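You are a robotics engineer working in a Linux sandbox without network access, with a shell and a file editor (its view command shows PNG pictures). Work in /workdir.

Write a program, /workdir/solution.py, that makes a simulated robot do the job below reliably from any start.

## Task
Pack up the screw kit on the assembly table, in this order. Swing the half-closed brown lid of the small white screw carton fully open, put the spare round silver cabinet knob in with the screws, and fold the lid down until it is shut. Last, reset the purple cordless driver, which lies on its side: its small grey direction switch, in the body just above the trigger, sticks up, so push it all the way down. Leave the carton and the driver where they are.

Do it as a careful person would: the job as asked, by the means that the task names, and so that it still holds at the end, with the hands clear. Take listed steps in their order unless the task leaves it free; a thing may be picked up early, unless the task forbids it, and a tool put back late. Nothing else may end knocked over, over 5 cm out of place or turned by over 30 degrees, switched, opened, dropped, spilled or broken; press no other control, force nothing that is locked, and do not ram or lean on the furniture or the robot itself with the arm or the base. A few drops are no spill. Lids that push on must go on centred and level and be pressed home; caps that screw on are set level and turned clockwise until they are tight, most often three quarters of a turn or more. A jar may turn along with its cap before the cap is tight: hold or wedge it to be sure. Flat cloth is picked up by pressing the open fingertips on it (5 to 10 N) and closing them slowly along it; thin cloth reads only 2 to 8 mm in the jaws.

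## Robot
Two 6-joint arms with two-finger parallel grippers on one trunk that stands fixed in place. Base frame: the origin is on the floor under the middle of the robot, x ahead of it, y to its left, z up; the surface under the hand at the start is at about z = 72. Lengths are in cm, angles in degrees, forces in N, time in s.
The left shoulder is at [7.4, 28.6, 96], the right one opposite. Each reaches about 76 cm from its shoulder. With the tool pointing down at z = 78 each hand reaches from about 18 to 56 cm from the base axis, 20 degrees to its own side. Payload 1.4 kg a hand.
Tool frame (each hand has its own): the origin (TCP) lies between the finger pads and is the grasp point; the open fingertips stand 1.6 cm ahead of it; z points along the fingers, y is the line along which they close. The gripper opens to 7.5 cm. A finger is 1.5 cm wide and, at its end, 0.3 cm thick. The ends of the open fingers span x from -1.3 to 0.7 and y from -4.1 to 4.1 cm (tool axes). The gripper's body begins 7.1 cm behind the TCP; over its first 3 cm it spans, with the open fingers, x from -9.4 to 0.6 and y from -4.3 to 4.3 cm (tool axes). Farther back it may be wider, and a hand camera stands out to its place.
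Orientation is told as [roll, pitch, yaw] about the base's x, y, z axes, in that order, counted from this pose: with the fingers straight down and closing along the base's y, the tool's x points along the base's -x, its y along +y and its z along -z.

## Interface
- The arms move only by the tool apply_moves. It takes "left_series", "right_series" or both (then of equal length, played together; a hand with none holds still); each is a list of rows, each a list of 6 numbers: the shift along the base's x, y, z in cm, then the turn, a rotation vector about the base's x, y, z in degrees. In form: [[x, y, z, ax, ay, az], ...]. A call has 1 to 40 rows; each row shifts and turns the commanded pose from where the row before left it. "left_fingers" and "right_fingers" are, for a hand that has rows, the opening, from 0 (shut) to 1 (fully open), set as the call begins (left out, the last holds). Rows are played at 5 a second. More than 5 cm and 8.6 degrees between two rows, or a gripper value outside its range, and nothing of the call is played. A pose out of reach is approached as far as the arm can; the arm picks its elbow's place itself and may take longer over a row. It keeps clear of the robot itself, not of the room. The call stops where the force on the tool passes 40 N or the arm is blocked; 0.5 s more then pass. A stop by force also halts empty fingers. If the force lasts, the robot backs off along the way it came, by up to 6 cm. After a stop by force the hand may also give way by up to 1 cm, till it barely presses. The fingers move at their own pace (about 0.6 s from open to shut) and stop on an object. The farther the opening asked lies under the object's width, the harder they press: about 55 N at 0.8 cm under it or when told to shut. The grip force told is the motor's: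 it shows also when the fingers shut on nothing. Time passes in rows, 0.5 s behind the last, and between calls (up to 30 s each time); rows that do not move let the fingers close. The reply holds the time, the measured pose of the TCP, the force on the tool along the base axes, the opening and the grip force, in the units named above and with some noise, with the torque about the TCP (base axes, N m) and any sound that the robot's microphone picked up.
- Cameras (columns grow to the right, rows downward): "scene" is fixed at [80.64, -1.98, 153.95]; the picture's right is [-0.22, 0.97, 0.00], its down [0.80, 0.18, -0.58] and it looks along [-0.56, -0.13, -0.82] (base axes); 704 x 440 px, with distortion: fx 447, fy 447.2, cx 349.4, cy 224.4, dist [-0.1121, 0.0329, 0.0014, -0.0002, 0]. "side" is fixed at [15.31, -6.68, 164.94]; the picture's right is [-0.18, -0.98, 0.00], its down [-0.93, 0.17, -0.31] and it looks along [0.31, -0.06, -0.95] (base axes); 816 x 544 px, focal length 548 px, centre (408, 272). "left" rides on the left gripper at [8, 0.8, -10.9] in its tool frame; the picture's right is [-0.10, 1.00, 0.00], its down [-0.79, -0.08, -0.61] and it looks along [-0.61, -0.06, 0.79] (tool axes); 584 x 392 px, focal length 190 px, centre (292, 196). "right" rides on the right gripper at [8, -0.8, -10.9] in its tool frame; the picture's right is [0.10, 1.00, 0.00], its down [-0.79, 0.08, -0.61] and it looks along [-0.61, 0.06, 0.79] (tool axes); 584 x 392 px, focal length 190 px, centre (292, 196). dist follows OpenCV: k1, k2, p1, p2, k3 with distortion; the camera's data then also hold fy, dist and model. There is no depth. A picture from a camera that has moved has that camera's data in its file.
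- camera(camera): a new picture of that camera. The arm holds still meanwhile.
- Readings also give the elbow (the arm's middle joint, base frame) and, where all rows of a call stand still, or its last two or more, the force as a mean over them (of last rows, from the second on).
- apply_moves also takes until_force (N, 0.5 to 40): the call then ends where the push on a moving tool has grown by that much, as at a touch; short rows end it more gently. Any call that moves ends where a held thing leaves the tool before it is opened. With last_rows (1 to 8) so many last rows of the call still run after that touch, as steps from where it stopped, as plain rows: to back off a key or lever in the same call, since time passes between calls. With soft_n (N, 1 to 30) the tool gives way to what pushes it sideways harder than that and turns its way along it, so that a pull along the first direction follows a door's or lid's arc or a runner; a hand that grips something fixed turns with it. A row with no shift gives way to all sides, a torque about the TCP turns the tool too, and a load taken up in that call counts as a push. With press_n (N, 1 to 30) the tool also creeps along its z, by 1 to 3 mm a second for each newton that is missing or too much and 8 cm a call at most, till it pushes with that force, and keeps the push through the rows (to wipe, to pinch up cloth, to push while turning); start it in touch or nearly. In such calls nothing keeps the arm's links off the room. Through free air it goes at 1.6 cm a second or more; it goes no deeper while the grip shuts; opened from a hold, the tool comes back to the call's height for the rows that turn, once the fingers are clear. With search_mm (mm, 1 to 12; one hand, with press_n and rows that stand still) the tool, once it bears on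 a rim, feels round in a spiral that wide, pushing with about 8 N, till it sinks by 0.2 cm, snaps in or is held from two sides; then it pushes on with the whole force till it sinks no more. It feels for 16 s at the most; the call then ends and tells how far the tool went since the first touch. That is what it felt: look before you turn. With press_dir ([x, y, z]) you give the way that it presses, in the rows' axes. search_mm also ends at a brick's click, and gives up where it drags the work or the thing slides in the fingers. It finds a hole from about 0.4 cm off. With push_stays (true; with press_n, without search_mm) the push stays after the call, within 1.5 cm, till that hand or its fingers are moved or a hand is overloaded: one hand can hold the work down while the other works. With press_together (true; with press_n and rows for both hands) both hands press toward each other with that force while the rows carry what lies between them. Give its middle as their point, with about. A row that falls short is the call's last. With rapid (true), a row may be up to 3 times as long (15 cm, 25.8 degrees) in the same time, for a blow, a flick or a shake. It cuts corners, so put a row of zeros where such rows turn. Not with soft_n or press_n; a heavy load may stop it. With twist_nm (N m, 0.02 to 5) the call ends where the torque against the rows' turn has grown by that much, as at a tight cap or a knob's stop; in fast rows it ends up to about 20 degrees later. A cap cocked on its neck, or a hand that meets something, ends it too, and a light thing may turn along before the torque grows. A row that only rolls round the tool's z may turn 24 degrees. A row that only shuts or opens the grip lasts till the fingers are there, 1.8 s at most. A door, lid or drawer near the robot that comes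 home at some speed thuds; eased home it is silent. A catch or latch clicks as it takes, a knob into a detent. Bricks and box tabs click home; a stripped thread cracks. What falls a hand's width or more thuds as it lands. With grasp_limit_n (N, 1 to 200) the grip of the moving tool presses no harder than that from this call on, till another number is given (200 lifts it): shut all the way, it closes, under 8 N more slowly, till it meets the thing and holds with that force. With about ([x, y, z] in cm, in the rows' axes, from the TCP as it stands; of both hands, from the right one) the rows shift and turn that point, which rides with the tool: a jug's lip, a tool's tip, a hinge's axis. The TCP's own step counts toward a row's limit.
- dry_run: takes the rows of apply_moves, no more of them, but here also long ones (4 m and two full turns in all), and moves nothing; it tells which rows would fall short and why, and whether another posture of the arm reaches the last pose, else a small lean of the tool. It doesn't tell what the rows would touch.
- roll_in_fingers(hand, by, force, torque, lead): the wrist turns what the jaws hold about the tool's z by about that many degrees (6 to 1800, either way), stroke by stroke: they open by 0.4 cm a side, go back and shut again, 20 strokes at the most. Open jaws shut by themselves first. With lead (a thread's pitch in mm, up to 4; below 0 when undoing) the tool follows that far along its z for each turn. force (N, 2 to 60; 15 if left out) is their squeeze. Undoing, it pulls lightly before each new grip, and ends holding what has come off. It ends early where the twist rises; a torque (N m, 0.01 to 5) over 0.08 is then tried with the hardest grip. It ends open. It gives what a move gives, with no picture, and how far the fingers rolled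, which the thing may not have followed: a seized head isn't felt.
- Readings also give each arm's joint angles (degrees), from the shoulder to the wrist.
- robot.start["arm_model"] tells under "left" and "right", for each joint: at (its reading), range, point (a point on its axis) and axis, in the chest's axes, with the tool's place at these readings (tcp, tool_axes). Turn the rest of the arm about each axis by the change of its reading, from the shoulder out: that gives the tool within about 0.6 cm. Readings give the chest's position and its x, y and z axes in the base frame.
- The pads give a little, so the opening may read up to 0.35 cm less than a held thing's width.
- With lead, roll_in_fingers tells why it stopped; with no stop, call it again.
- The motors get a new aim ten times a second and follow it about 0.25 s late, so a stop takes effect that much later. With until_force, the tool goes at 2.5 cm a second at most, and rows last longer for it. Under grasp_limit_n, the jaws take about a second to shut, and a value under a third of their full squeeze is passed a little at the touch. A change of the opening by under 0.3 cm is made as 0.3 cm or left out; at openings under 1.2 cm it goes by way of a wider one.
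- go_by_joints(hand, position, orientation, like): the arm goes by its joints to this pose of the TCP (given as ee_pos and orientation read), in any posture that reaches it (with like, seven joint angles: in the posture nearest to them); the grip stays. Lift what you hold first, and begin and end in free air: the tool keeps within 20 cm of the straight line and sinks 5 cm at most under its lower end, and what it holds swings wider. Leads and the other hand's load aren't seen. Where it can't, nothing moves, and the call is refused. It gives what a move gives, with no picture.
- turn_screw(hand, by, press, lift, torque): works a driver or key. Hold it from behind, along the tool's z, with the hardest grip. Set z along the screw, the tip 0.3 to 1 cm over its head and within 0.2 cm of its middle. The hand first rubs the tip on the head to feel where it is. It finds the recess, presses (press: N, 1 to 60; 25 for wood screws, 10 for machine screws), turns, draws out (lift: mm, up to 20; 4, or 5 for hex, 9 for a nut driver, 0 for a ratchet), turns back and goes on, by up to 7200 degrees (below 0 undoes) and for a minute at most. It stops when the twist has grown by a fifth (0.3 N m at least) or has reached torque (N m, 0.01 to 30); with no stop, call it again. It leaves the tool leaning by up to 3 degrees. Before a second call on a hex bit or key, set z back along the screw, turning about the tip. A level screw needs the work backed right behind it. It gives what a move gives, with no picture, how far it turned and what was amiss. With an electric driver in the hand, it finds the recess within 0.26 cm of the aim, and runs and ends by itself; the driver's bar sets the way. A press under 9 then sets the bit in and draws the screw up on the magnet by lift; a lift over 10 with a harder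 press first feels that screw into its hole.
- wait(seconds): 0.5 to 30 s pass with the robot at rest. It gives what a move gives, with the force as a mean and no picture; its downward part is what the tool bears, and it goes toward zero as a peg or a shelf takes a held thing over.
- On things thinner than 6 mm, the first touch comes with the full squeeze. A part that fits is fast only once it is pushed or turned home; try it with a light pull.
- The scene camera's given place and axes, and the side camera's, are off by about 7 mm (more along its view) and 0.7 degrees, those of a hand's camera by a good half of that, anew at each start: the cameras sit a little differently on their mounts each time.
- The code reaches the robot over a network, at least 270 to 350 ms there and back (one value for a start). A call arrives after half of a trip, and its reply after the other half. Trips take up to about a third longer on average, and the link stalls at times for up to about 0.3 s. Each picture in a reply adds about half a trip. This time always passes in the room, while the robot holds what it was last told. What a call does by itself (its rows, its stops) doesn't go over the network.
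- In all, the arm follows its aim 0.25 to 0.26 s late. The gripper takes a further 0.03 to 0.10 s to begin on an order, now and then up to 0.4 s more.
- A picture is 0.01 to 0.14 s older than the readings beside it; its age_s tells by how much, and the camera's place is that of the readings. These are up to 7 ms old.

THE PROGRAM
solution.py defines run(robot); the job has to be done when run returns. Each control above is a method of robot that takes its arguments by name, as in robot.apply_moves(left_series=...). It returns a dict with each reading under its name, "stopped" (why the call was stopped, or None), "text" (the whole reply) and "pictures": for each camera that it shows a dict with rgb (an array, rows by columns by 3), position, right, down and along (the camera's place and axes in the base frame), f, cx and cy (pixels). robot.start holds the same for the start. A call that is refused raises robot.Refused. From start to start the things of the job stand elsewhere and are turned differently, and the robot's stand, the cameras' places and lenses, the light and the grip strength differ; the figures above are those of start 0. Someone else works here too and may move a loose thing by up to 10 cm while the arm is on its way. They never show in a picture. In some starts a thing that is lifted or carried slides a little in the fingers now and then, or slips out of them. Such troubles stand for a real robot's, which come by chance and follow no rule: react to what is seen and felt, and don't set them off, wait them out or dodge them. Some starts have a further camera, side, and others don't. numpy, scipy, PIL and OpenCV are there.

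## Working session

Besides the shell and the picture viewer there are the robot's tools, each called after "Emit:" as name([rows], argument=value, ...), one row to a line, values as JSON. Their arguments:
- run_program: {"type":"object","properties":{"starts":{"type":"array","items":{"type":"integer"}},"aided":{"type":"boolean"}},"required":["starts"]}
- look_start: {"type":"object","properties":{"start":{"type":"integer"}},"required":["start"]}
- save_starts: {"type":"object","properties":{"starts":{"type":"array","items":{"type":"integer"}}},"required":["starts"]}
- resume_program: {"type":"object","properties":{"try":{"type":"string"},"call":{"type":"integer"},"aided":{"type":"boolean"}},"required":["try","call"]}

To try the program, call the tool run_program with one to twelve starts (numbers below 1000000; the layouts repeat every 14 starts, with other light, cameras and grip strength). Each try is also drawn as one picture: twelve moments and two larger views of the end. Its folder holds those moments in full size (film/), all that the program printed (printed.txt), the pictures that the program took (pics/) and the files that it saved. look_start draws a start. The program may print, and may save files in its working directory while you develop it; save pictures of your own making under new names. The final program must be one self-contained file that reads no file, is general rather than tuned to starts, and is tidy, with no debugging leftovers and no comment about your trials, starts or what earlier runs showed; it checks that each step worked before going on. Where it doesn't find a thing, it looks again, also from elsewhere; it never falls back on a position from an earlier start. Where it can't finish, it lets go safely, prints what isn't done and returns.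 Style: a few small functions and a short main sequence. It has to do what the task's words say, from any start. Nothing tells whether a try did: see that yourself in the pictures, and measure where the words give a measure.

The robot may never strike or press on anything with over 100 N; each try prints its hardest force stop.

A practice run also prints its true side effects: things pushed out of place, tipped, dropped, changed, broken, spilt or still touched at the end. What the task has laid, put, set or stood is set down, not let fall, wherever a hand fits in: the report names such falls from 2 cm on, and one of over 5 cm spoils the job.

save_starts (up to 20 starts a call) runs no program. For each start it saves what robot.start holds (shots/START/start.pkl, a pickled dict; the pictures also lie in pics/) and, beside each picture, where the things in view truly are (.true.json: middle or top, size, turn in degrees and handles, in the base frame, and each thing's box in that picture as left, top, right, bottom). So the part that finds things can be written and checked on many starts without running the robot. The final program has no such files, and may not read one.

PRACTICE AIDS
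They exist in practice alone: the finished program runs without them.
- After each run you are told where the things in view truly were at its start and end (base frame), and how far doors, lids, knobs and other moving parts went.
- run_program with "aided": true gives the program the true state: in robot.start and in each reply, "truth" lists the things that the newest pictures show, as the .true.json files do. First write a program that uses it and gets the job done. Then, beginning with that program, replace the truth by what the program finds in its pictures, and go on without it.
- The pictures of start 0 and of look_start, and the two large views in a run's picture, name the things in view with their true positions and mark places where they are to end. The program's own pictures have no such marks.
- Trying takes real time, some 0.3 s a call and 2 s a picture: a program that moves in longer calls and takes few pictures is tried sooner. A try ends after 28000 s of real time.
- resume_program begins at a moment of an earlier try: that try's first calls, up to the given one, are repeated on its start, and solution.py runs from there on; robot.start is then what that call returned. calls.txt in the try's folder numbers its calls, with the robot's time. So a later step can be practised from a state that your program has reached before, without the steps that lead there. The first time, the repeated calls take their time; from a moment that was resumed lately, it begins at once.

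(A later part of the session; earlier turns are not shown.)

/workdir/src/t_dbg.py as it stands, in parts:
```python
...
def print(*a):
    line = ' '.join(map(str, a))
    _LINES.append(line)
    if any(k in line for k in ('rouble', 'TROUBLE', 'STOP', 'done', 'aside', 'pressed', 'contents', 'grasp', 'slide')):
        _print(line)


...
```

```bash
cd /workdir && cat src/a_geom.py src/b_model.py src/c_arm.py
```

```text
"""Pack up the screw kit: open the carton, put the knob in, shut the lid, reset the driver's switch.

Lengths are in cm and angles in degrees. Things are modelled as convex parts, which serve both to
find them in the pictures and to keep the hands clear of them.
"""
import copy
from collections import namedtuple
from functools import partial
from itertools import product

import cv2
import numpy as np
from scipy import ndimage
from scipy.optimize import least_squares
from scipy.spatial import ConvexHull
from scipy.spatial.transform import Rotation

TABLE = 72.0
X, Y, Z = np.eye(3)
DOWN = np.diag([-1.0, 1.0, -1.0])


class Trouble(Exception):
    """A step cannot go on as planned."""


def turn(vector):
    """Rotation matrices of rotation vectors."""
    vector = np.asarray(vector, float)
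    matrices = Rotation.from_rotvec(vector.reshape(-1, 3), degrees=True).as_matrix()
    return matrices.reshape(vector.shape + (3,))


def about(axis, angle):
    return turn(np.asarray(angle, float)[..., None] * axis)


def polar(angle):
    """The sine and the cosine of an angle."""
    return np.sin(np.radians(angle)), np.cos(np.radians(angle))


def norm(vectors):
    return np.linalg.norm(vectors, axis=-1)


def grid(*axes):
    return np.array(list(product(*axes)), float)


# ---------------------------------------------------------------- shapes

class Part:
    """A convex solid of one colour."""

    def __init__(self, name, colour, corners):
        self.name, self.colour, self.corners = name, colour, np.asarray(corners, float)
        self.planes = np.unique(ConvexHull(self.corners).equations.round(4), axis=0)

    def placed(self, rotation, shift):
        part = copy.copy(self)
        normals = self.planes[:, :3] @ rotation.T
        part.corners = self.corners @ rotation.T + shift
        part.planes = np.c_[normals, self.planes[:, 3] - normals @ shift]
        return part

    def distance(self, points):
        return (points @ self.planes[:, :3].T + self.planes[:, 3]).max(-1)

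    def entry(self, eye, rays):
        """At what multiple of each ray from the eye the solid begins; infinity for a miss."""
        slope = rays @ self.planes[:, :3].T + 1e-12
        crossing = -(self.planes[:, :3] @ eye + self.planes[:, 3]) / slope
        enter = np.where(slope < 0, crossing, 0).max(-1)
        leave = np.where(slope > 0, crossing, np.inf).min(-1)
        return np.where(enter < leave, enter, np.inf)


def lathe(axis, centre, *profile):
    """Corners of a round solid from its (place along the axis, radius) pairs."""
    ring = about(axis, np.arange(0, 360, 18)) @ np.roll(axis, 1)
    return np.concatenate([centre + at * axis + radius * ring for at, radius in profile])


def block(xs, ys, zs, bevel):
    """Corners of a box with bevelled edges."""
    x, y, z = np.add([xs, ys, zs], [bevel, -bevel])
    return np.r_[grid(xs, y, z), grid(x, ys, z), grid(x, y, zs)]


def section(y, left, right, half, bevel=0.27):
    """Corners of a bevelled cross-section at some y."""
    return np.r_[grid((left, right), [y], (bevel - half, half - bevel)),
                 grid((left + bevel, right - bevel), [y], (-half, half))]


def moved(parts, rotation, shift):
    return [part.placed(rotation, np.asarray(shift, float)) for part in parts]


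HINGE = np.array([-4.98, 0.0, 7.66])
LID_OPEN = 170.0
FLAP_RADIUS = 10.1
BOX = [Part("wall", "white", grid((4.82, 5), (-6, 6), (0, 7.5))),
       Part("wall", "white", grid((-5, -4.82), (-6, 6), (0, 7.5))),
       Part("wall", "white", grid((-5, 5), (5.82, 6), (0, 7.5))),
       Part("wall", "white", grid((-5, 5), (-6, -5.82), (0, 7.5))),
       Part("floor", "not table", grid((-4.82, 4.82), (-5.82, 5.82), (0, 0.1)))]
LID = [Part("lid", "brown", grid((0, 10.04), (-6, 6), (-0.02, 0.02))),
       Part("flap", "white", grid((10.01, 10.13), (-5.5, 5.5), (-1.96, 0)))]
KNOB = [Part("head", "steel", lathe(Z, 0, (0, 1.49), (0.4, 1.59), (0.86, 1.42), (1.45, 0.58))),
        Part("stem", "steel", lathe(Z, 0, (1.45, 0.58), (2.3, 0.58))),
        Part("flange", "steel", lathe(Z, 0, (2.3, 0.48), (2.72, 0.91)))]
# The driver's origin is the switch's middle; its x runs along the bit and its y toward the motor.
DRIVER = [Part("motor", "purple", lathe(X, 3.39 * Y, (-4.41, 2.26), (-3.05, 2.88), (6.44, 2.88), (7.65, 2.33))),
          Part("cap", "white", lathe(X, 3.39 * Y, (-5.56, 2.24), (-4.41, 2.24))),
          Part("collar", "purple", lathe(X, 3.39 * Y, (8.02, 2.4), (9.92, 1.95))),
          Part("chuck", "dark", lathe(X, 3.39 * Y, (9.92, 1.19), (12.9, 0.8))),
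          Part("neck", "white", np.r_[section(1.6, -2.64, 1.61, 1.55), section(-2.52, -1.94, 1.68, 1.45)]),
          Part("handle", "white", np.r_[section(-2.52, -1.94, 1.68, 1.45), section(-9.4, -2.86, 0.86, 1.4)]),
          Part("trigger", "steel", block((1.44, 3.57), (-2.69, -0.31), (-0.82, 0.82), 0.2)),
          Part("foot", "purple", block((-3.94, 6.05), (-11.24, -9.4), (-3, 3), 0.4)),
          Part("rail", "purple", grid((-3.66, 5.59), (-12.02, -11.24), (-3, 3))),
          Part("battery", "white", block((-4.32, 6.68), (-16.47, -12.02), (-3.6, 3.6), 0.5))]
SWITCH_FLUSH = np.array([0, 0.07, 4.72])
SWITCH_TRAVEL = 0.8
FURNITURE = [Part("table", None, grid((0, 150), (-150, 150), (0, TABLE))),
             Part("chest", None, grid((-10, 16), (-45, 45), (0, 88)))]


def stand(parts, pose):
    """The parts of a thing at pose = (x, y, z, yaw, state); z is the table's height under it."""
    return moved(parts, about(Z, pose[3]), pose[:3])


def on_thing(pose, points):
    """Base coordinates of points given in a thing's own frame."""
    return np.asarray(points, float) @ about(Z, pose[3]).T + pose[:3]


def carton_parts(pose):
    """The carton's x runs from the hinge to the front, and its state is the lid's angle."""
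    return stand(BOX + moved(LID, about(Y, -pose[4]), HINGE), pose)


def knob_parts(pose):
    """The knob's state is how far its stem leans from upright toward its x."""
    parts = moved(moved(KNOB, np.eye(3), -Z), about(Y, pose[4]), 0 * Z)
    return stand(moved(parts, np.eye(3), -Z * min(part.corners[:, 2].min() for part in parts)), pose)


def driver_parts(pose):
    """The driver's state is how far its switch sticks up."""
    switch = Part("switch", "steel", lathe(Z, 0, (1.5, 0.44), (1.62 + pose[4], 0.44)))
    return stand(moved(DRIVER + [switch], about(X, -2.4), 3.1 * Z), pose)


def on_arc(carton, radius, angle, along=0.0):
    """Points at some distance and angle from the carton's hinge."""
    sin, cos = polar(angle)
    return on_thing(carton, HINGE + np.stack(np.broadcast_arrays(radius * cos, along, radius * sin), -1))


def except_for(parts, *names):
    return [part for part in parts if part.name not in names]


def corners_of(parts, *names):
    return np.concatenate([part.corners for part in parts if part.name in names or not names])


def solid(parts):
    """The things among the parts, filled in under the carton's lid and walls so that nothing passes through these."""
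    lid = corners_of(parts, "lid", "flap")
    fillings = [Part("box", None, corners_of(parts, "wall")), Part("lid", None, np.r_[lid, lid * [1, 1, 0]])]
    return except_for(parts, "table", "chest", "wall", "floor", "lid", "flap") + fillings


def levelled(parts, level):
    """The parts with the table, and what may lie about on it, at some height."""
    return [part.placed(np.eye(3), (level - TABLE) * Z) if part.name in ("table", "clutter") else part
            for part in parts]


def middle_of(parts):
    corners = corners_of(parts)
    return (corners.min(0) + corners.max(0)) / 2


def hidden(point, eyes, parts):
    """From which of the eyes the parts hide a point."""
    return np.min([part.entry(point, eyes - point) for part in parts], axis=0) < 1


# ---------------------------------------------------------------- arms

SHOULDER_OUT, SHOULDER_UP, UPPER_ARM, FOREARM, WRIST_LINK = 2.0, 96.0, 26.39, 25.23, 7.41
WRIST_TO_TIP = np.array([4.42, 0.0, 18.22])
TCP_TO_TIP = 1.6
OPENING = 7.5
INWARD = 0.3
# Azimuth, shoulder, elbow bend, wrist pitch, wrist yaw and roll. A straight elbow misreads forces.
JOINT_LOW = np.array([-110, -60, 18, -74, -80, -118])
JOINT_HIGH = np.array([110, 118, 150, 101.7, 80, 118])

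# Balls (x, y, z, radius) that fill the hand, from the tip of the shut fingers, in tool axes.
FINGER = np.array([(0.4, 0.1, -0.2, 0.2), (-0.5, 0.1, -0.2, 0.2), (0.3, 0.25, -1.5, 0.35),
                   (-1.6, 0.25, -1.5, 0.35), (0.2, 0.45, -3, 0.5), (-1.4, 0.45, -3, 0.5),
                   (-3, 0.45, -3, 0.5), (0, 0.9, -4.8, 0.8), (-2.2, 0.9, -4.8, 0.8),
                   (-4.4, 0.9, -4.8, 0.8), (-0.3, 1.5, -6.5, 1.1), (-3.3, 1.5, -6.5, 1.1),
                   (-6, 1.5, -6.5, 1.1), (-8.8, 1.3, -7.4, 1.1), (-0.3, 2.3, -8.2, 1.1),
                   (-4.5, 2.3, -8.2, 1.1), (-8.8, 2.3, -8.2, 1.1)])
BODY = np.r_[grid((-8.2, -4.5, -0.8), (-3.6, 0, 3.6), [-10.2], [1.6]),
             grid((1, 3, 5), [0], [-13.8], [1]),
             [(8.6, 0, -13.7, 2.5), (-4.5, 0, -14.5, 3.3), (-4.5, 0, -20, 5), (-4.5, 0, -26, 5)]]
CAMERA = np.array([8.0, 0.0, -12.5])
LOAD = np.array([(0, 0, 0.2, 2.0)])


def balls(gap, behind=0.0):
    """The hand with its fingers at some gap, from some way behind the tip on."""
    finger = FINGER + [0, gap / 2, 0, 0]
    hand = np.r_[finger, finger * [1, -1, 1, 1], BODY]
    return hand[-hand[:, 2] >= behind]


def clearance(tips, axes, hand, parts):
    """The least room between the parts and the hand's balls, for each pose."""
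    points = tips[..., None, :] + hand[:, :3] @ np.swapaxes(axes, -1, -2)
    return np.min([(part.distance(points) - hand[:, 3]).min(-1) for part in parts], axis=0)


def lowest_corner(axes):
    """From the tip of the shut fingers to where they first meet something level."""
    corners = grid((-0.55, 0.55), (-0.15, 0.15), [0]) @ np.swapaxes(axes, -1, -2)
    weights = np.exp(-corners[..., 2:] / 0.15)
    return (corners * weights).sum(-2) / weights.sum(-2)


def angle_between(first, second):
    return np.degrees(np.arccos(np.clip(((first * second).sum((-1, -2)) - 1) / 2, -1, 1)))


def slant(directions):
    """The angle between directions and straight down."""
    return np.degrees(np.arctan2(norm(directions[..., :2]), -directions[..., 2]))


def wrist_axes(azimuth, tilt, yaw, roll):
    """Tool axes for a tool that leans outward by tilt, sideways by yaw, and is then rolled."""
    return about(Z, azimuth) @ about(Y, -tilt) @ about(X, yaw) @ about(Z, roll) @ DOWN


def steps(poses, shift, swing):
    """Cut the straight ways between (tip, axes) poses into short steps."""
    result = []
    for (tip0, axes0), (tip1, axes1) in zip(poses, poses[1:]):
        spin = Rotation.from_matrix(axes1 @ axes0.T).as_rotvec(degrees=True)
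        count = int(max(norm(tip1 - tip0) / shift, norm(spin) / swing) + 0.999) or 1
        result += [(tip0 + (tip1 - tip0) * part, turn(spin * part) @ axes0)
                   for part in np.arange(1, count + 1) / count]
    return result


class Arm:
    """One arm. Its poses are (tip, axes): the point between the fingertips, and the tool's axes."""

    def __init__(self, robot, name):
        self.robot, self.name, self.reading = robot, name, robot.start
        first_joint = robot.start["arm_model"][name]["point"][0]
        self.base = np.add(first_joint, robot.start["chest position"]) * [1, 1, 0]
        self.side = np.sign(self.base[1])
        self.twist = np.eye(3)  # How the hand is really turned about its tip, from how it is read to be.
        self.held = None  # The middle of what the fingers hold, in tool axes from the tip.
        self.taken_at = None  # The pose in which they took it.

    @property
    def loaded(self):
        return self.held is not None

    def read(self, what):
        return np.array(self.reading[f"{self.name}_{what}"], float)

    @property
    def pose(self):
        axes = Rotation.from_euler("xyz", self.read("orientation"), degrees=True).as_matrix() @ DOWN
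        return self.read("ee_pos") + TCP_TO_TIP * axes[:, 2], axes

    @property
    def eye(self):
        tip, axes = self.pose
        return tip + axes @ CAMERA

    @property
    def gap(self):
        return float(self.read("finger_gap"))

    def azimuth(self, point):
        return np.degrees(np.arctan2(point[..., 1] - self.base[1], point[..., 0] - self.base[0]))

    def joints(self, tips, axes):
        """Inverse kinematics; the elbow's bend comes out negative where a pose is too far."""
        wrist = tips - axes @ WRIST_TO_TIP
        azimuth = self.azimuth(wrist)
        local = about(Z, -azimuth) @ axes @ DOWN
        tilt = np.degrees(np.arctan2(-local[..., 0, 2], local[..., 2, 2]))
        yaw = np.degrees(np.arcsin(np.clip(-local[..., 1, 2], -1, 1)))
        roll = np.degrees(np.arctan2(local[..., 1, 0], local[..., 1, 1]))
        sin, cos = polar(tilt)
        out = norm((wrist - self.base)[..., :2]) - SHOULDER_OUT - WRIST_LINK * sin
        up = wrist[..., 2] - SHOULDER_UP + WRIST_LINK * cos
        cosine = (out ** 2 + up ** 2 - UPPER_ARM ** 2 - FOREARM ** 2) / (2 * UPPER_ARM * FOREARM)
        bend = np.degrees(np.arccos(np.clip(cosine, -1, 1))) - 100 * np.maximum(cosine - 1, 0)
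        sin, cos = polar(bend)
        shoulder = np.degrees(np.arctan2(out, up) - np.arctan2(FOREARM * sin, UPPER_ARM + FOREARM * cos))
        return np.stack([azimuth, shoulder, bend, 180 - tilt - shoulder - bend, yaw, roll], -1)

    def forward(self, joints):
        azimuth, shoulder, bend, pitch, yaw, roll = np.moveaxis(joints, -1, 0)
        sin, cos = polar(np.stack([shoulder, shoulder + bend, shoulder + bend + pitch], -1))
        links = [UPPER_ARM, FOREARM, WRIST_LINK]
        out, up = SHOULDER_OUT + sin @ links, SHOULDER_UP + cos @ links
        wrist = self.base + out[..., None] * (about(Z, azimuth) @ X) + up[..., None] * Z
        axes = wrist_axes(azimuth, 180 - shoulder - bend - pitch, yaw, roll)
        return wrist + axes @ WRIST_TO_TIP, axes

    def slack(self, tips, axes):
        """How many degrees the joints keep from their ends at these poses."""
        joints = self.joints(tips, axes)
        return np.minimum(joints - JOINT_LOW, JOINT_HIGH - joints).min(-1)

    def attitudes(self, point, step=10):
        """A spread of tool axes with which this arm might work at a point."""
        tilt, yaw, roll = grid(np.arange(-30, 76, step / 2), range(-60, 61, step), range(-120, 121, step)).T
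        return wrist_axes(np.full_like(tilt, self.azimuth(point)), tilt, yaw, roll)

    def play(self, poses, gap=None, rest=0, **options):
        """Play a row for each pose, and some rows at rest. Tells whether nothing stopped the hand.

        The rows count from where the hand is read to be, which makes up for the arm's sag.
        """
        rows = []
        for (tip0, axes0), (tip1, axes1) in zip([self.pose] + poses, poses):
            shift = tip1 - tip0 - TCP_TO_TIP * (axes1 - axes0)[:, 2]
            rows.append([*shift, *Rotation.from_matrix(axes1 @ axes0.T).as_rotvec(degrees=True)])
        rows = np.array(rows + [[0] * 6] * rest, float).tolist()
        if gap is not None:
            options[f"{self.name}_fingers"] = float(np.clip(gap / OPENING, 0, 1))
        for first in range(0, len(rows), 40):
            self.reading = self.robot.apply_moves(**{f"{self.name}_series": rows[first:first + 40]}, **options)
            if self.reading["stopped"]:
                return False
        return True

    def move(self, poses, step=1.5, **options):
        """Go straight from pose to pose."""
        return self.play(steps([self.pose] + list(poses), step, min(4 * step, 7)), **options)

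    def settle(self, goal, tolerance=0.2, tries=4, leeway=0.8):
        """Close in on a pose; it is a trouble to stay short of the tolerance by more than the leeway."""
        for _ in range(tries):
            if norm(goal[0] - self.pose[0]) > tolerance and not self.move([goal], 1, rest=1):
                raise Trouble(f"the {self.name} hand was stopped")
        if norm(goal[0] - self.pose[0]) > tolerance + leeway:
            raise Trouble(f"the {self.name} hand does not get to its place")

    def approach(self, goal, way):
        """Close in on a pose one way, in shrinking steps: to and fro, the joints' friction throws the hand off."""
        for short in (3.4, 2.1, 1.1, 0.45, 0):
            aim = goal[0] - short * way
            if not self.move([(aim, goal[1])], 0.5, rest=1) or norm(aim - self.pose[0]) > 1.8:
                raise Trouble(f"something is in the {self.name} hand's way")
        self.settle(goal, 0.55, 2)

    def withdraw(self, *shifts):
        """Draw back by some shifts in turn, however hard the hand was pressing."""
        for shift in shifts:
            tip, axes = self.pose
            self.settle((tip + shift, axes), 1.0)

    def bear_down(self, goal, force):
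        """Sink toward a pose in short steps that keep over it, and press there with some force."""
        tip, axes = goal
        for height in (3.5, 2.6, 2.0, 1.5, 1.1, 0.8):
            self.move([(tip + height * Z, axes)], 0.4, rest=1)
        # The soft joints turn a push straight down into one that also slides outward.
        inward = about(Z, self.azimuth(tip)) @ X * -INWARD
        self.play([], rest=20, press_n=force, press_dir=(inward - Z).tolist())

    def grip(self, gap, force=40):
        self.play([], gap=gap, rest=5, grasp_limit_n=force)

    def route(self, goal, hand, parts):
        """Poses that lead to the goal by the joints, lifted over the parts as far as needed."""
        first, last = self.joints(*self.pose), self.joints(*goal)
        part = np.linspace(0, 1, 81)[:, None]
        raised = np.minimum(1, 5 * np.minimum(part, 1 - part))
        best = (-np.inf, None)
        for lift, fold, wait in product((0, 6, 12, 20, 30, 45), (0, 25, -12), (0, 0.15)):
            across = np.clip((part - wait) / (1 - 2 * wait), 0, 1)
            joints = first + (last - first) * across + raised * [0, -lift - fold / 2, fold, 0, 0, 0]
            tips, axes = self.forward(np.clip(joints, JOINT_LOW + 3 * raised, JOINT_HIGH - 3 * raised))
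            room = clearance(tips, axes, hand, parts)
            wanted = np.min([room[end] + 0.3 * norm(tips - tips[end]) for end in (0, -1)], axis=0)
            score = min((room - np.minimum(wanted, 3)).min(), -0.2) - (lift + abs(fold) / 2 + 10 * wait) / 100
            if score > best[0]:
                best = score, list(zip(tips, axes))
        return best[1]

    def travel(self, goal, parts, gap=None):
        """Go through the air to the goal."""
        hand = np.r_[balls(max(self.gap, gap or 0)), LOAD[:self.loaded]]
        poses, kept = self.route(goal, hand, parts), [self.pose]
        for pose, after in zip(poses[1:], poses[2:]):
            swing = np.abs(self.joints(*after) - self.joints(*kept[-1])).max()
            if swing > 7 or len(steps([kept[-1], after], 3, 7)) > 1:
                kept.append(pose)
        if not self.play(steps(kept + [goal], 3, 7), gap, rest=2) or norm(self.pose[0] - goal[0]) > 4:
            raise Trouble(f"the {self.name} hand was held up on its way")

    def park(self, parts):
        goal = self.forward(np.array([self.side * 80, -10, 95, 80, 0, 0.0]))
        if norm(self.pose[0] - goal[0]) > 4:
            self.travel(goal, parts, None if self.loaded else OPENING)
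```

```bash
cd /workdir && cat src/g_bench.py src/t_dbg.py
```

```text
# ---------------------------------------------------------------- the bench

# One pose of a way of working, for many ways at once. The hand's balls have to clear the parts by the least room.
Stage = namedtuple("Stage", "tip axes hand parts least", defaults=[0.1])
HEADROOM = [Part("headroom", None, grid((20, 150), (-150, 150), (0, TABLE + 18)))]
CLUTTER = [Part("clutter", None, grid((20, 150), (-150, 150), (0, TABLE + 4.5)))]
SURVEY_POINTS = grid((50, 62, 40), (-12, 12), [TABLE + 2])


def shortfall(value, wanted, least):
    """A penalty that grows as a margin falls short, and rules out what has less than the least."""
    return np.where(value < least, np.inf, 4 * np.maximum(1 - value / wanted, 0) ** 2 + 20 * np.maximum(-value, 0))


def plan(arms, course):
    """The best way through a course as (score, arm, poses), or None.

    course(arm) gives the merits of many ways and their stages.
    """
    best = None
    for arm in arms:
        merit, stages = course(arm)
        axes = np.array([stage.axes for stage in stages])
        tips = np.array([np.broadcast_to(stage.tip, (len(merit), 3)) for stage in stages])
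        scores = merit - shortfall(arm.slack(tips, axes).min(0), 8, 1.5)
        for batch in np.array_split(np.argsort(-scores), len(scores) // 100 + 1):
            if scores[batch].max(initial=-np.inf) <= (best[0] if best else -np.inf):
                break
            rooms = [clearance(tips[at, batch], arm.twist @ axes[at, batch], stage.hand, stage.parts)
                     for at, stage in enumerate(stages)]
            totals = scores[batch] - shortfall(np.array(rooms), 1.5, [[stage.least] for stage in stages]).max(0)
            if totals.max() > (best[0] if best else -np.inf):
                way = batch[totals.argmax()]
                best = totals.max(), arm, list(zip(tips[:, way], axes[:, way]))
    return best


def viewing(point, distance, parts, like=None, telling=lambda eyes: 0.0):
    """The course of a single pose from which the hand's camera sees a point well."""
    def course(arm):
        axes = arm.attitudes(point)
        tips = point - distance * axes[:, :, 2]
        eyes = tips + axes @ CAMERA
        merit = telling(eyes) - ((slant(point - eyes) - 33) / 12) ** 2 - slant(axes[:, :, 2]) / 30
        merit -= angle_between(axes, arm.pose[1] if like is None else like) / 40
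        return merit, [Stage(tips, axes, balls(OPENING) + [0, 0, 0, 1.5], parts)]
    return course


class Bench:
    """The robot and what it knows of the table."""

    def __init__(self, robot):
        self.robot = robot
        self.arms = [Arm(robot, "left"), Arm(robot, "right")]
        self.hand_cameras = {arm.name: HandCamera(arm) for arm in self.arms}
        self.carton, self.knob, self.driver = self.things = Carton(), Knob(), Driver()
        self.spent_eyes = []  # Places of a hand's camera from which a further look is not wanted.
        self.table_colours = {name: self.prepare(name, picture).table_colour()
                              for name, picture in robot.start["pictures"].items()}

    def parts(self, *without):
        return FURNITURE + [part for thing in self.things if thing not in without for part in thing.parts]

    def obstacles(self, arm):
        return self.parts(self.knob) if arm.loaded else self.parts()

    def parts_with_lid(self, angle, *without):
        return self.parts(self.carton, *without) + carton_parts(np.r_[self.carton.pose[:4], angle])

    def prepare(self, name, picture):
        view = View(picture)
        return self.hand_cameras[name].correct(view) if name in self.hand_cameras else view

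    def view(self, name):
        view = self.prepare(name, self.robot.camera(camera=name)["pictures"][name])
        view.sort_colours(self.table_colours[name])
        return view

    def look(self, name, thing, view=None):
        """Look for a thing through a camera. Big things also show how a hand is really turned."""
        view = view or self.view(name)
        if thing is self.knob:
            return thing.sight(view.without(self.carton.parts + self.driver.parts))
        sighting = thing.sight(view)
        if sighting:
            thing.seen_by_hand = name in self.hand_cameras
            if thing.seen_by_hand:
                self.hand_cameras[name].learn(view, sighting)
        return sighting

    def plan(self, course, what, arm=None):
        way = plan([arm] if arm else self.arms, course)
        if way is None:
            raise Trouble(f"no hand can {what}")
        return way[1:]

    def afresh(self, course):
        """The same course, but shunning first poses from which a further look is not wanted."""
        def shunning(arm):
            merit, stages = course(arm)
            eyes = stages[0].tip + stages[0].axes @ CAMERA
            return merit - sum(3 * np.exp(-(norm(eyes - eye) / 8) ** 2) for eye in self.spent_eyes), stages
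        return shunning

    def park(self, *arms):
        for arm in arms or self.arms:
            arm.park(self.parts())

    def go(self, arm, pose, gap=None):
        self.park(*[other for other in self.arms if other is not arm])
        arm.travel(pose, self.obstacles(arm), gap)

    def viewpoints(self):
        """The names of the cameras, each when it has a view of the table: the fixed ones first."""
        self.park()
        yield from (name for name in self.table_colours if name not in self.hand_cameras)
        for far_side, point in product((False, True), SURVEY_POINTS):
            arm = self.arms[int((point[1] < 0) != far_side)]
            way = None if arm.loaded else plan([arm], viewing(point, 24, self.parts() + HEADROOM))
            if way:
                self.go(arm, way[2][0], OPENING)
                yield arm.name

    def search(self, *things):
        """Search the table for things, from one place after another. Returns those not found."""
        missing = list(things)
        for name in self.viewpoints():
            view = self.view(name)
            for thing in (self.carton, self.driver, self.knob):
                sighting = (thing in missing or self.knob in missing) and self.look(name, thing, view)
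                if sighting and name in self.hand_cameras:
                    view = sighting.view
                if sighting and thing in missing:
                    missing.remove(thing)
            if not missing:
                break
        return missing

    def find(self, *things):
        for thing in self.search(*things):
            raise Trouble(f"the {thing.name} is nowhere to be seen")

    def inspect(self, arm, thing, like=None, telling=lambda eyes: 0.0):
        """See a thing from close by, from new places until it is as expected; like is the hand's best attitude."""
        for distance in (15, 20, 17, 15):
            course = self.afresh(viewing(middle_of(thing.parts), distance, self.obstacles(arm), like, telling))
            self.go(arm, self.plan(course, f"see the {thing.name}", arm)[1][0], None if arm.loaded else OPENING)
            before, sighting = thing.pose, self.look(arm.name, thing)
            if sighting and norm(thing.pose[:2] - before[:2]) < 5 and abs(thing.pose[4] - before[4]) < 20:
                return sighting
            self.spent_eyes.append(arm.eye)
            if not sighting:
                self.find(thing)
        raise Trouble(f"the {thing.name} cannot be made out from close by")

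    def lid_angle(self, arm, expected):
        """See how far the lid is open, from where its angle shows best."""
        self.carton.pose[4], self.carton.lid_known = expected, False
        self.inspect(arm, self.carton, telling=self.carton.telling)
        self.carton.pose[4], self.carton.lid_known = np.clip(self.carton.pose[4], 0, LID_OPEN), True
        return self.carton.pose[4]

    def look_anew(self):
        """Take nothing for granted about the carton and the driver."""
        self.carton.lid_known = False
        self.find(self.carton, self.driver)
        arm = min(self.arms, key=lambda arm: norm(arm.base - self.carton.pose[:3]))
        self.lid_angle(arm, self.carton.pose[4])
        self.spent_eyes.append(arm.eye)


import pickle, time, traceback
np.set_printoptions(precision=2, suppress=True, linewidth=160)
LOG, MOVES = [], []
TRUTH = {}
_print, _LINES = print, []


def print(*a):
    line = ' '.join(map(str, a))
    _LINES.append(line)
    if any(k in line for k in ('rouble', 'TROUBLE', 'STOP', 'done', 'aside', 'pressed', 'contents', 'grasp', 'slide')):
        _print(line)


def _truth(reply):
    T = {t['name']: t for t in reply.get('truth', [])}
    TRUTH.clear()
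    if 'open screw carton' in T:
        c = T['open screw carton']
        TRUTH['carton'] = np.array([*c['centre'][:2], 72, c['yaw'] + 180, T.get('carton lid', {}).get('now', np.nan)])
    if 'cabinet knob' in T:
        c = T['cabinet knob']
        TRUTH['knob'] = np.array([*c['centre'][:2], c['foot_top_z'][0], 0, c['tilt']])
    if 'cordless driver direction switch' in T:
        c = T['cordless driver direction switch']
        TRUTH['driver'] = np.array([*c['centre'][:2], 72, -18, c['now']])


class _Robot:
    def __init__(self, robot):
        self._r = robot

    def __getattr__(self, name):
        return getattr(self._r, name)

    def camera(self, camera):
        r = self._r.camera(camera=camera)
        e = dict(r)
        e['tag'] = _STEP[-1]
        b = _BENCH[0]
        for arm in b.arms:
            if arm.name == camera:
                e['pose'], e['gap'], e['loaded'] = arm.pose, arm.gap, arm.loaded
                e['twist'], e['wobble'] = arm.twist, 2. if b.hand_cameras[camera].learnt else 3.
        e['known'] = {t.name: None if t.pose is None else t.pose.copy() for t in b.things}
        e['lid_known'] = b.carton.lid_known
        LOG.append(e)
        _truth(r)
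        return r


_STEP, _BENCH = ['find'], []
_init, _look, _play, _route = Bench.__init__, Bench.look, Arm.play, Arm.route


def _new_init(self, robot):
    _BENCH.append(self)
    if _OLD:
        now, robot.start = robot.start, _OLD
        _init(self, robot)
        for arm in self.arms:
            arm.reading = now
    else:
        _init(self, robot)
    print('cameras', list(self.table_colours))
    if _NO_SIDE:
        self.table_colours.pop('side', None)


def _new_look(self, name, thing, view=None):
    s = _look(self, name, thing, view)
    txt = f"  #{len(LOG)} {name[:5]} {thing.name} "
    if s:
        d = s.pose - TRUTH.get(thing.name, np.full(5, np.nan))
        d[3] = (d[3] + 180) % 360 - 180
        txt += f"{s.pose.round(1)} c{s.colour:.2f} e{s.edges:.2f}" + (f" err {d.round(1)}" if thing.name in TRUTH else "")
    else:
        txt += f"NOT SEEN {np.array(getattr(thing, 'last', []))}"
    print(txt)
    return s


def _new_play(self, poses, gap=None, rest=0, **options):
    global _DROP
    if _DROP and self.loaded and _STEP[-1] == 'pack_knob' and len(poses) > 6:
        _play(self, poses[:max(1, int(len(poses) * _DROP))])
        _DROP = 0
        _play(self, [], 5, 4)
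        _play(self, [], 0, 4)
        return False
    if False and _STEP[-1] in _TRACE and len(poses) > 12 and gap is None and self.gap < 1:
        return all(_new_play(self, poses[i:i + 2]) for i in range(0, len(poses), 2))
    ok = _play(self, poses, gap, rest, **options)
    r = self.reading
    if not ok or 'short' in r['text']:
        print('  STOP', self.name, r['stopped'], '|', [l for l in r['text'].split('\n') if 'short' in l][:1])
    MOVES.append(dict(step=_STEP[-1], arm=self.name, n=len(poses), goal=poses[-1] if poses else None, pose=self.pose, gap=self.gap, F=self.read('ft_force'), t=r['t'], stopped=r['stopped'], joints=self.read('joint angles'), options=options, grip=float(self.read('grasp_force')), text=r['text']))
    if _TRACE and _STEP[-1] in _TRACE and self.pose[0][2] < 92:
        q = self.robot._r.camera(camera=_TRACE_CAM if _TRACE_CAM in self.robot.start['pictures'] else 'scene')
        T = {t['name']: t for t in q.get('truth', [])}
        c = T.get('open screw carton')
        MOVES[-1]['truth'] = c and (c['centre'], c['yaw'], c['tilt'], T.get('carton lid', {}).get('now'))
    return ok


def _new_route(self, *a):
    return _route(self, *a)


_contents, _bear = Carton.contents, Arm.bear_down


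def _new_contents(self, view):
    r = _contents(self, view)
    print(f'   contents {r:.2f}')
    return r


def _new_bear(self, goal, force):
    _bear(self, goal, force)
    print('   pressed', (self.pose[0] - goal[0]) @ about(Z, -18), self.read('ft_force').round(0))


Carton.contents, Arm.bear_down = _new_contents, _new_bear


def _wrap(f):
    def g(*a, **k):
        _STEP.append(f.__name__)
        print(f.__name__, max(a.reading['t'] for a in _BENCH[0].arms))
        try:
            r = f(*a, **k)
            if f.__name__ == 'switch_height':
                print('   height', r, 'true', TRUTH.get('driver', [None] * 5)[4])
            return r
        finally:
            _STEP.pop()
    return g


_ONLY_OPEN, _NO_SIDE, _DROP, _COLLECT = False, False, 0, False
_OLD, _RESUME = None, '/workdir/runs/077_start303'
_TRACE, _TRACE_CAM = (), 'scene'
Bench.__init__, Bench.look, Arm.play, Arm.route = _new_init, _new_look, _new_play, _new_route
for _n in ('sweep_lid', 'raise_lid', 'pick_knob', 'pack_knob', 'reset_switch', 'move_knob_aside', 'knob_packed', 'set_down', 'let_go', 'switch_height', 'slide_knob'):
    if _n in globals():
        globals()[_n] = _wrap(globals()[_n])
_run = run
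if _COLLECT:
    def _run(robot):
        b = Bench(robot)
        if _OLD:
            b.carton.pose = np.array([40.3, 0.8, 72, 242, 170.])
        survey(b)
        out = []
        for k in range(8):
            try:
                if b.knob.pose is None:
                    b.find(b.knob)
                keep = Arm.attitudes
                if k == 0:
                    A = b.plan(grasping(np.array([64.2, 16.6, 72, 0, 0]), FURNITURE), '')[1][0][1]
                    Arm.attitudes = lambda self, p: A[None] if p[2] < 74 else keep(self, p)
                arm = pick_knob(b)
                Arm.attitudes = keep
                g = arm.gap
                tip, axes = arm.pose
                arm.move([(tip + 3 * Z + 3 * Y, axes), (tip + 3 * Z - 1 * Y, axes), (tip, axes)], 0.5)
                check_hold(arm)
                out.append(f"{b.knob.pose[4]:.0f}:{g:.2f}>{arm.gap:.2f}/{arm.read('grasp_force'):.0f}")
                r = robot._r.camera(camera=arm.name)
                t = [t for t in r['truth'] if t['name'] == 'cabinet knob']
                if t:
                    print('pressed', b.knob.pose[:3], (t[0]['centre'] - arm.pose[0]) @ arm.pose[1], t[0]['tilt'], arm.read('joint angles'))
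                tip, axes = arm.taken_at
                tip = tip + (np.array([64.2, 16.6, 0]) - b.knob.pose[:3]) * [1, 1, 0]
                set_down(b, arm, [(tip - back * axes[:, 2] + 0.1 * Z, axes) for back in (5, 1.5, 0)])
            except Trouble as e:
                out.append(str(e))
                let_go(b)
        print('done', out)
_PUSH = None
if _PUSH:
    _open, _best = open_lid, best_slide

    def open_lid(b):
        global _PUSH, best_slide
        _open(b)
        for k in range(8 if _PUSH else 0):
            to = np.r_[_PUSH - b.knob.pose[:2], 0]
            if norm(to) < 1.8:
                break
            for ang in (0, 20, -20, 40, -40):
                ahead = about(Z, ang) @ to / norm(to)
                if plan(b.arms, sliding(ahead, b.knob.pose, b.parts(b.knob))):
                    before = b.knob.pose.copy()
                    best_slide = lambda *a: ahead
                    try:
                        slide_knob(b)
                    except Trouble as e:
                        print('slide test', e)
                    best_slide = _best
                    print('slide test', ahead, before[:2], b.knob.pose[:2])
                    break
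            else:
                break
        _PUSH = None
if _ONLY_OPEN:
    def _run(robot):
        b = Bench(robot)
        survey(b)
        push_lid_home(b, LID_OPEN)


def run(robot):
    wrapped = _Robot(robot)
    if len(robot.start['pictures']) < 2:
        old = pickle.load(open(_RESUME + '/log.pkl', 'rb'))[0]
        now = robot.wait(seconds=0.5)
        wrapped.start = {**old, **{k: v for k, v in now.items() if k != 'pictures'}}
        for name in ('left', 'right'):
            wrapped.start['pictures'][name] = robot.camera(camera=name)['pictures'][name] if 0 else old['pictures'][name]
        global _OLD
        _OLD = old
    try:
        _run(wrapped)
    except Trouble as e:
        print('TROUBLE', e)
    finally:
        pickle.dump([dict(robot.start)] + LOG, open('log.pkl', 'wb'))
        open('debug.txt', 'w').write('\n'.join(_LINES))
        pickle.dump(MOVES, open('moves.pkl', 'wb'))


_hover, _hold = hover_over_knob, check_hold


def hover_over_knob(bench, *a):
    arm, poses = _hover(bench, *a)
    a = poses[0][1]
    print('   grasp', arm.name, f'gap {arm.gap:.1f} bank {a[2, 1]:.2f} slant {slant(a[:, 2]):.0f}', arm.joints(*poses[2]).round(0))
    return arm, poses


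def check_hold(arm):
    print(f'   hold {arm.gap:.2f}')
    _hold(arm)
```

```bash
cd /workdir && head -50 runs/082_start275/debug.txt; tail -60 runs/082_start275/calls.txt | cut -c1-260
```

```text
cameras ['scene', 'right', 'left', 'side']
  #1 scene carton NOT SEEN []
  #1 scene driver [ 62.6 -17.   72.8 342.    0.8] c0.90 e0.90 err [ 0.4 -1.   0.8  0.   0. ]
  #1 scene knob [66.2 10.4 72.  -0.2 -0. ] c0.75 e0.91 err [-0.3  0.8 -0.  -0.2 -0. ]
  #2 side carton [ 56.3   2.1  71.7 274.1  39.9] c0.75 e0.98 err [ 0.4  0.  -0.3 -0.9  0.1]
move_knob_aside 10.6
pick_knob 10.6
  #5 left carton [ 56.2   0.8  71.6 274.5  39.9] c0.72 e0.60 err [ 0.3 -1.3 -0.4 -0.5  0.1]
  #5 left knob NOT SEEN []
  #6 left knob NOT SEEN []
  #7 scene carton [ 55.6   2.1  72.7 274.8  39.9] c0.81 e0.87 err [-0.3  0.   0.7 -0.2  0.1]
  #7 scene driver [ 62.7 -17.1  72.8 342.    0.8] c0.89 e0.89 err [ 0.5 -1.1  0.8  0.   0. ]
  #7 scene knob [74.7  4.8 72.  -0.  -0. ] c0.78 e1.00 err [-0.2  0.7 -0.  -0.  -0. ]
Trouble: no hand can take the knob.
let_go 72.5
  #8 scene carton [ 55.6   1.9  72.5 274.8  40.3] c0.81 e0.87 err [-0.3 -0.2  0.5 -0.2  0.5]
  #8 scene driver [ 62.7 -17.1  72.8 342.    0.8] c0.90 e0.91 err [ 0.5 -1.1  0.8  0.   0. ]
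  #9 left carton [ 55.9   0.5  72.6 274.5  41. ] c0.76 e0.78 err [ 0.  -1.6  0.6 -0.5  1.2]
move_knob_aside 97.3
pick_knob 97.3
slide_knob 97.3
  #14 left knob [74.9  3.7 73.9 -0.1  0. ] c0.75 e0.87 err [-0.  -0.4  1.9 -0.1  0. ]
   grasp left gap 7.5 bank -0.87 slant 64 [-23.  87.  22.   9.  17. 111.]
  #15 left knob [76.   7.9 72.7 -0.2  0. ] c0.80 e0.61 err [ 0.8  0.3  0.7 -0.2  0. ]
slide_knob 166.8
  #17 left knob [75.3  7.4 73.6 -0.   0. ] c0.76 e0.69 err [ 0.1 -0.2  1.6 -0.   0. ]
   grasp left gap 7.5 bank -0.87 slant 64 [-20.  83.  31.   4.  17. 111.]
Trouble: something is in the left hand's way.
let_go 196.9
  #18 scene carton [ 55.5   2.   72.4 274.6  40.3] c0.80 e0.88 err [-0.4 -0.1  0.4 -0.4  0.5]
  #18 scene driver [ 62.7 -17.   72.8 342.    0.8] c0.90 e0.91 err [ 0.5 -1.   0.8  0.   0. ]
  #19 left carton [ 56.1   1.   73.1 275.2  38.7] c0.76 e0.79 err [ 0.2 -1.1  1.1  0.2 -1.1]
sweep_lid 232.2
  #22 right carton [ 56.4   2.   71.9 273.1  38.7] c0.82 e0.82 err [ 0.5 -0.1 -0.1 -1.9 -1.1]
  #23 right carton [ 56.3   2.   71.7 274.2 168.1] c0.65 e0.80 err [ 0.4 -0.1 -0.3 -1.8 -1.9]
pack_knob 285.8
pick_knob 296.1
slide_knob 296.1
  #27 left knob NOT SEEN []
  #28 scene carton [ 55.9   1.8  72.3 275.7 170. ] c0.79 e0.86 err [-0.  -0.3  0.3 -0.3 -0. ]
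  #28 scene driver [ 62.7 -17.   72.8 342.    0.8] c0.89 e0.87 err [ 0.5 -1.   0.8  0.   0. ]
  #28 scene knob [75.4 17.7 72.  -0.2 -0. ] c0.61 e0.96 err [-0.2  1.   0.  -0.2 -0. ]
  #29 left knob [76.  16.  73.9  0.1 -0. ] c0.66 e0.96 err [ 0.4 -0.7  1.9  0.1 -0. ]
  #30 left knob [75.9 15.9 74.1  0.  -0. ] c0.69 e1.00 err [ 0.3 -0.8  2.1  0.  -0. ]
   grasp left gap 7.5 bank 0.66 slant 63 [-16.  81.  26.  11.   9. -43.]
  #31 left knob [76.5 18.2 74.  -0.1  0. ] c0.37 e0.87 err [ 0.5 -0.7  2.  -0.1  0. ]
  #32 left knob [76.2 18.7 73.9 -0.1 -0. ] c0.50 e0.93 err [ 0.2 -0.2  1.9 -0.1 -0. ]
  #33 left knob [76.2 18.7 73.8  0.2 -0. ] c0.38 e0.95 err [ 0.2 -0.2  1.8  0.2 -0. ]
   grasp left gap 5.2 bank 0.18 slant 60 [ -9.  82.  26.  12.  -5. -15.]
Trouble: something is in the left hand's way.
124 502.3 s camera
125 510.9 s apply_moves
126 511.2 s camera
127 517.8 s apply_moves
128 518.2 s camera
129 531.4 s apply_moves
130 531.8 s camera
131 543.3 s apply_moves
132 545.6 s apply_moves
133 545.9 s camera
134 558.9 s apply_moves
135 559.2 s camera
136 570.6 s apply_moves
137 570.9 s camera
138 584.4 s apply_moves
139 584.7 s camera
140 596.4 s apply_moves
141 603.3 s apply_moves
142 603.6 s camera
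143 616.9 s apply_moves
144 619.6 s apply_moves
145 619.9 s camera
146 622.1 s camera
147 631.0 s apply_moves
148 631.4 s camera
149 642.7 s apply_moves
150 647.5 s apply_moves
151 647.9 s camera
152 651.2 s apply_moves
153 653.1 s apply_moves
154 654.7 s apply_moves
155 656.4 s apply_moves
156 658.0 s apply_moves
157 659.5 s apply_moves
158 661.1 s apply_moves
159 663.4 s apply_moves
160 664.8 s apply_moves
161 666.1 s apply_moves
162 668.5 s apply_moves
163 670.8 s apply_moves
164 676.6 s apply_moves
165 677.0 s camera
166 680.4 s apply_moves
167 681.6 s apply_moves
168 682.9 s apply_moves
169 687.6 s apply_moves
170 689.3 s apply_moves
171 690.8 s apply_moves
172 692.2 s apply_moves
173 694.2 s apply_moves
174 695.6 s apply_moves
175 697.1 s apply_moves
176 698.5 s apply_moves
177 700.9 s apply_moves
178 702.5 s apply_moves
179 704.0 s apply_moves
180 705.4 s apply_moves
181 707.8 s apply_moves
182 709.3 s apply_moves
183 710.7 s apply_moves
```

```bash
cd /workdir && cat > /tmp/mv.py <<'E'
import pickle, sys, numpy as np
np.set_printoptions(precision=1, suppress=True, linewidth=200)
M = pickle.load(open(sys.argv[1] + '/moves.pkl', 'rb'))
t0, t1 = float(sys.argv[2]), float(sys.argv[3])
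for m in M:
    if t0 <= m['t'] <= t1:
        g = m['goal'][0] if m['goal'] else None
        print(f"{m['t']:.1f} {m['step'][:10]:10} {m['arm'][0]} n{m['n']:<3}", 'goal', g, 'err', None if g is None else m['pose'][0] - g, 'F', m['F'], 'J', m['joints'], f"gap {m['gap']:.1f}", m['stopped'] or '')
E
python3 /tmp/mv.py runs/082_start275 645 720; python3 - <<'E'
import pickle
M = pickle.load(open('/workdir/runs/082_start275/moves.pkl', 'rb'))
for m in M:
    if 680<m['t']<684: print(m['text'][:900]); print('--')
E
```

```text
647.5 pick_knob  l n58  goal [73.2 21.2 76.4] err [ 0.2 -0.5  0.8] F [-4.8  0.3  2.5] J [  5.   67.3   0.   65.5 -10.8  72.3 -31.6] gap 5.2 
651.2 pick_knob  l n5   goal [75.1 19.2 77.1] err [0.3 0.7 0.2] F [-8.4  0.9  2.4] J [  5.5  72.    0.   57.7  -9.8  71.9 -32.1] gap 5.2 
653.1 pick_knob  l n4   goal [76.1 18.7 76.5] err [ 0.4 -0.3  0.7] F [-13.8   2.3   5.5] J [  6.7  75.8   0.   50.2  -6.7  72.1 -31.9] gap 5.2 
654.7 pick_knob  l n3   goal [76.9 18.3 76. ] err [ 0.5 -0.1  1.2] F [-10.6   1.5   4.7] J [  6.8  79.2   0.   43.7  -4.2  72.5 -31.5] gap 5.2 
656.4 pick_knob  l n3   goal [77.4 18.  75.7] err [ 0.7 -0.2  1.2] F [-5.2  1.1  4.6] J [  7.1  82.3   0.   38.2  -2.4  72.8 -31.2] gap 5.2 
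658.0 pick_knob  l n3   goal [77.7 17.8 75.5] err [ 0.7 -0.1  1.2] F [-11.3   1.6   5.8] J [  7.1  84.8   0.   33.7  -0.3  72.8 -31.3] gap 5.2 
659.5 pick_knob  l n2   goal [77.7 17.8 75.5] err [ 0.8 -0.1  1.1] F [-0.5 -0.1  4.7] J [  7.2  86.2   0.   30.5   1.9  73.2 -31.6] gap 5.2 
661.1 pick_knob  l n2   goal [77.7 17.8 75.5] err [ 0.8 -0.2  0.8] F [ 0.4 -0.7  5.7] J [  7.2  85.9   0.   32.4  -0.3  72.9 -31.4] gap 5.2 
663.4 pick_knob  l n0   goal None err None F [ 7.9 -1.2  5.5] J [  7.2  85.8   0.   32.4   0.   73.1 -31.6] gap 3.6 
664.8 pick_knob  l n2   goal [77.7 17.8 75.5] err [ 0.5 -0.   0.8] F [10.3 -1.7  5.2] J [  7.1  85.4   0.   32.5   1.3  73.  -31.5] gap 3.6 
666.1 pick_knob  l n1   goal [77.7 17.8 75.5] err [ 0.3 -0.1  0.7] F [-9.4  0.7  9.5] J [  7.2  84.8   0.   33.8   0.8  72.9 -31.3] gap 3.6 
668.5 pick_knob  l n0   goal None err None F [ 7.  -0.8  7.1] J [  7.2  85.3   0.   33.1   1.8  72.6 -30.8] gap 1.6 
670.8 pick_knob  l n7   goal [73.8 19.8 78.9] err [-2.8  0.  -5.9] F [10.8 -2.2 -0.5] J [  5.7  69.9   0.   65.6  -6.6  71.4 -31.1] gap 1.6 
676.6 pack_knob  l n17  goal [58.2  2.7 85. ] err [-2.3  0.7 -2.3] F [-5.9  4.6 -0.3] J [ 32.4  58.8   0.   50.3  46.2 100.2 -14.7] gap 1.6 
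680.4 set_down   l n2   goal [58.2  1.8 84.9] err [-0.2 -0.  -0.7] F [ 5.5 -2.8  0.3] J [ 32.3  62.7   0.   40.5  47.7 100.6  -8.7] gap 1.6 
681.6 set_down   l n1   goal [58.2  1.8 84.9] err [ 0.1 -0.1  0.6] F [-7.1  5.2 -0.9] J [ 32.3  62.3   0.   38.8  48.9 101.   -8.2] gap 1.6 
682.9 set_down   l n1   goal [58.2  1.8 84.9] err [-0.5  0.3 -1.6] F [ 7.  -5.5  0.5] J [ 32.3  63.    0.   41.7  47.5 101.   -8.2] gap 1.6 
687.6 set_down   l n16  goal [74.  19.6 78.1] err [ 0.7 -0.5  2.1] F [-0.4 -1.3  1.6] J [  5.9  66.2   0.   63.6 -11.4  71.2 -30.6] gap 1.6 
689.3 set_down   l n3   goal [74.  19.6 78.1] err [ 0.7 -0.4  1.7] F [ 4.3 -1.1  2.3] J [  5.7  66.6   0.   64.6 -13.7  70.6 -31.6] gap 1.6 
690.8 set_down   l n2   goal [74.  19.6 78.1] err [ 0.6 -0.3  1.5] F [-6.6 -0.4  3.6] J [  5.7  66.7   0.   64.3 -12.8  70.7 -32.2] gap 1.6 
692.2 let_go     l n3   goal [74.6 19.4 83. ] err [-1.4  0.6 -4. ] F [ 5.6 -1.1 -0.1] J [  5.4  65.1   0.   64.7  -6.6  71.1 -32.4] gap 1.6 
694.2 set_down   l n2   goal [74.  19.6 78.1] err [0.8 0.1 1.7] F [ 1.3 -0.5  1.4] J [  5.5  66.7   0.   63.8 -12.4  71.3 -31.8] gap 1.6 
695.6 set_down   l n2   goal [74.  19.6 78.1] err [0.8 0.  1.6] F [-2.9 -1.2  2.2] J [  5.5  66.7   0.   64.1 -12.8  71.3 -31.8] gap 1.6 
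697.1 set_down   l n2   goal [74.  19.6 78.1] err [ 0.8 -0.1  1.5] F [1.6 0.  5. ] J [  5.6  66.9   0.   63.9 -12.8  71.3 -31.7] gap 1.6 
698.5 let_go     l n3   goal [74.7 19.6 83. ] err [-2.7  0.3 -5.6] F [ 3.1  0.4 -1.7] J [  5.6  65.3   0.   65.8  -4.9  71.2 -31.6] gap 1.6 
700.9 set_down   l n4   goal [74.  19.6 78.1] err [ 0.9 -0.1  1.8] F [ 8.  -0.4 -0.2] J [  5.6  67.1   0.   62.6 -11.5  71.4 -31.5] gap 1.6 
702.5 set_down   l n3   goal [74.  19.6 78.1] err [ 1.  -0.1  1.7] F [ 8.1 -0.6  1. ] J [  5.6  67.    0.   64.2 -14.3  71.3 -31.8] gap 1.6 
704.0 set_down   l n2   goal [74.  19.6 78.1] err [ 0.9 -0.1  1.6] F [ 3.9 -0.7  1.4] J [  5.6  67.    0.   64.1 -13.9  71.3 -31.9] gap 1.6 
705.4 let_go     l n3   goal [74.9 19.5 83. ] err [-3.   0.4 -6. ] F [ 5.5 -1.1 -4.8] J [  5.5  65.7   0.   65.2  -3.8  71.2 -31.9] gap 1.6 
707.8 set_down   l n4   goal [74.  19.6 78.1] err [ 0.8 -0.2  1.7] F [ 7.7 -0.4 -1.1] J [  5.7  66.7   0.   63.3 -11.6  71.3 -31.5] gap 1.6 
709.3 set_down   l n2   goal [74.  19.6 78.1] err [ 0.8 -0.1  1.6] F [ 6.1 -1.2 -0.2] J [  5.6  66.7   0.   64.6 -14.1  71.2 -31.4] gap 1.6 
710.7 set_down   l n2   goal [74.  19.6 78.1] err [ 0.7 -0.1  1.5] F [-2.7  1.   1.5] J [  5.6  66.6   0.   64.6 -13.2  71.2 -32.1] gap 1.6 
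t: 680.4
left_ee_pos: [57.27, 1.92, 85.62]
left_orientation: [15.1, -27.1, -42.0]
left_ft_force: [5.5, -2.8, 0.3]
left_mean force: [-1.96, 1.84, -0.6]
left_wrist_torque: [0.03, 0.06, -0.07]
left_finger_gap: 1.55
left_grasp_force: 32.4
left_joint angles: [32.3, 62.7, 0.0, 40.5, 47.7, 100.6, -8.7]
left_elbow: [27.51, 16.42, 108.12]
right_ee_pos: [9.99, -54.29, 100.17]
right_orientation: [-0.3, -15.5, -79.4]
right_ft_force: [-0.3, -0.4, 0.4]
right_mean force: [0.01, 0.21, -0.33]
right_wrist_torque: [0.01, 0.0, -0.02]
right_finger_gap: 7.51
right_grasp_force: 0.0
right_joint angles: [-80.4, -10.1, 0.0, 108.2, 66.5, 90.1, -1.0]
right_elbow: [5.6, -27.39, 122.0]
left joints allow a turn about the tool's z of: [110.0, -130.0]
chest position: [0.01, 0.01, 96.01]
chest axes: [[1.0, 0.0, 0.0], [0.0, 1.0, 0.0], [0.0, 0.0, 1.0]]
--
t: 681.6
left_ee_pos: [57.53, 1.85, 86.84]
left_orientation: [15.5, -28.1, -41.5]
left_ft_force: [-7.1, 5.2, -0.9]
left_wrist_torque: [-0.01, -0.07, -0.06]
left_finger_gap: 1.55
left_grasp_force: 31.1
left_joint angles: [32.3, 62.3, 0.0, 38.8, 48.9, 101.0, -8.2]
left_elbow: [27.41, 16.41, 108.31]
right_ee_pos: [9.99, -54.29, 100.17]
right_orientation: [-0.3, -15.5, -79.4]
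right_ft_force: [-0.7, -0.8, 0.7]
right_wrist_torque: [0.0, 0.01, 0.03]
right_finger_gap: 7.51
right_grasp_force: 0.1
right_joint angles: [-80.4, -10.1, 0.0, 108.2, 66.5, 90.1, -1.0]
right_elbow: [5.6, -27.39, 122.0]
left joints allow a turn about the tool's z of: [110.0, -130.0]
chest position: [0.01, 0.01, 96.01]
chest axes: [[1.0, 0.0, 0.0], [0.0, 1.0, 0.0], [0.0, 0.0, 1.0]]
--
t: 682.9
left_ee_pos: [56.98, 2.26, 84.65]
left_orientation: [15.1, -25.9, -41.3]
left_ft_force: [7.0, -5.5, 0.5]
left_wrist_torque: [0.01, 0.01, -0.01]
left_finger_gap: 1.55
left_grasp_force: 31.2
left_joint angles: [32.3, 63.0, 0.0, 41.7, 47.5, 101.0, -8.2]
left_elbow: [27.62, 16.4, 108.0]
right_ee_pos: [9.99, -54.29, 100.17]
right_orientation: [-0.3, -15.5, -79.4]
right_ft_force: [0.1, -0.8, -0.4]
right_wrist_torque: [-0.03, 0.03, 0.0]
right_finger_gap: 7.51
right_grasp_force: 0.0
right_joint angles: [-80.4, -10.1, 0.0, 108.2, 66.5, 90.1, -1.0]
right_elbow: [5.6, -27.39, 122.0]
left joints allow a turn about the tool's z of: [110.0, -130.0]
chest position: [0.01, 0.01, 96.01]
chest axes: [[1.0, 0.0, 0.0], [0.0, 1.0, 0.0], [0.0, 0.0, 1.0]]
--
```

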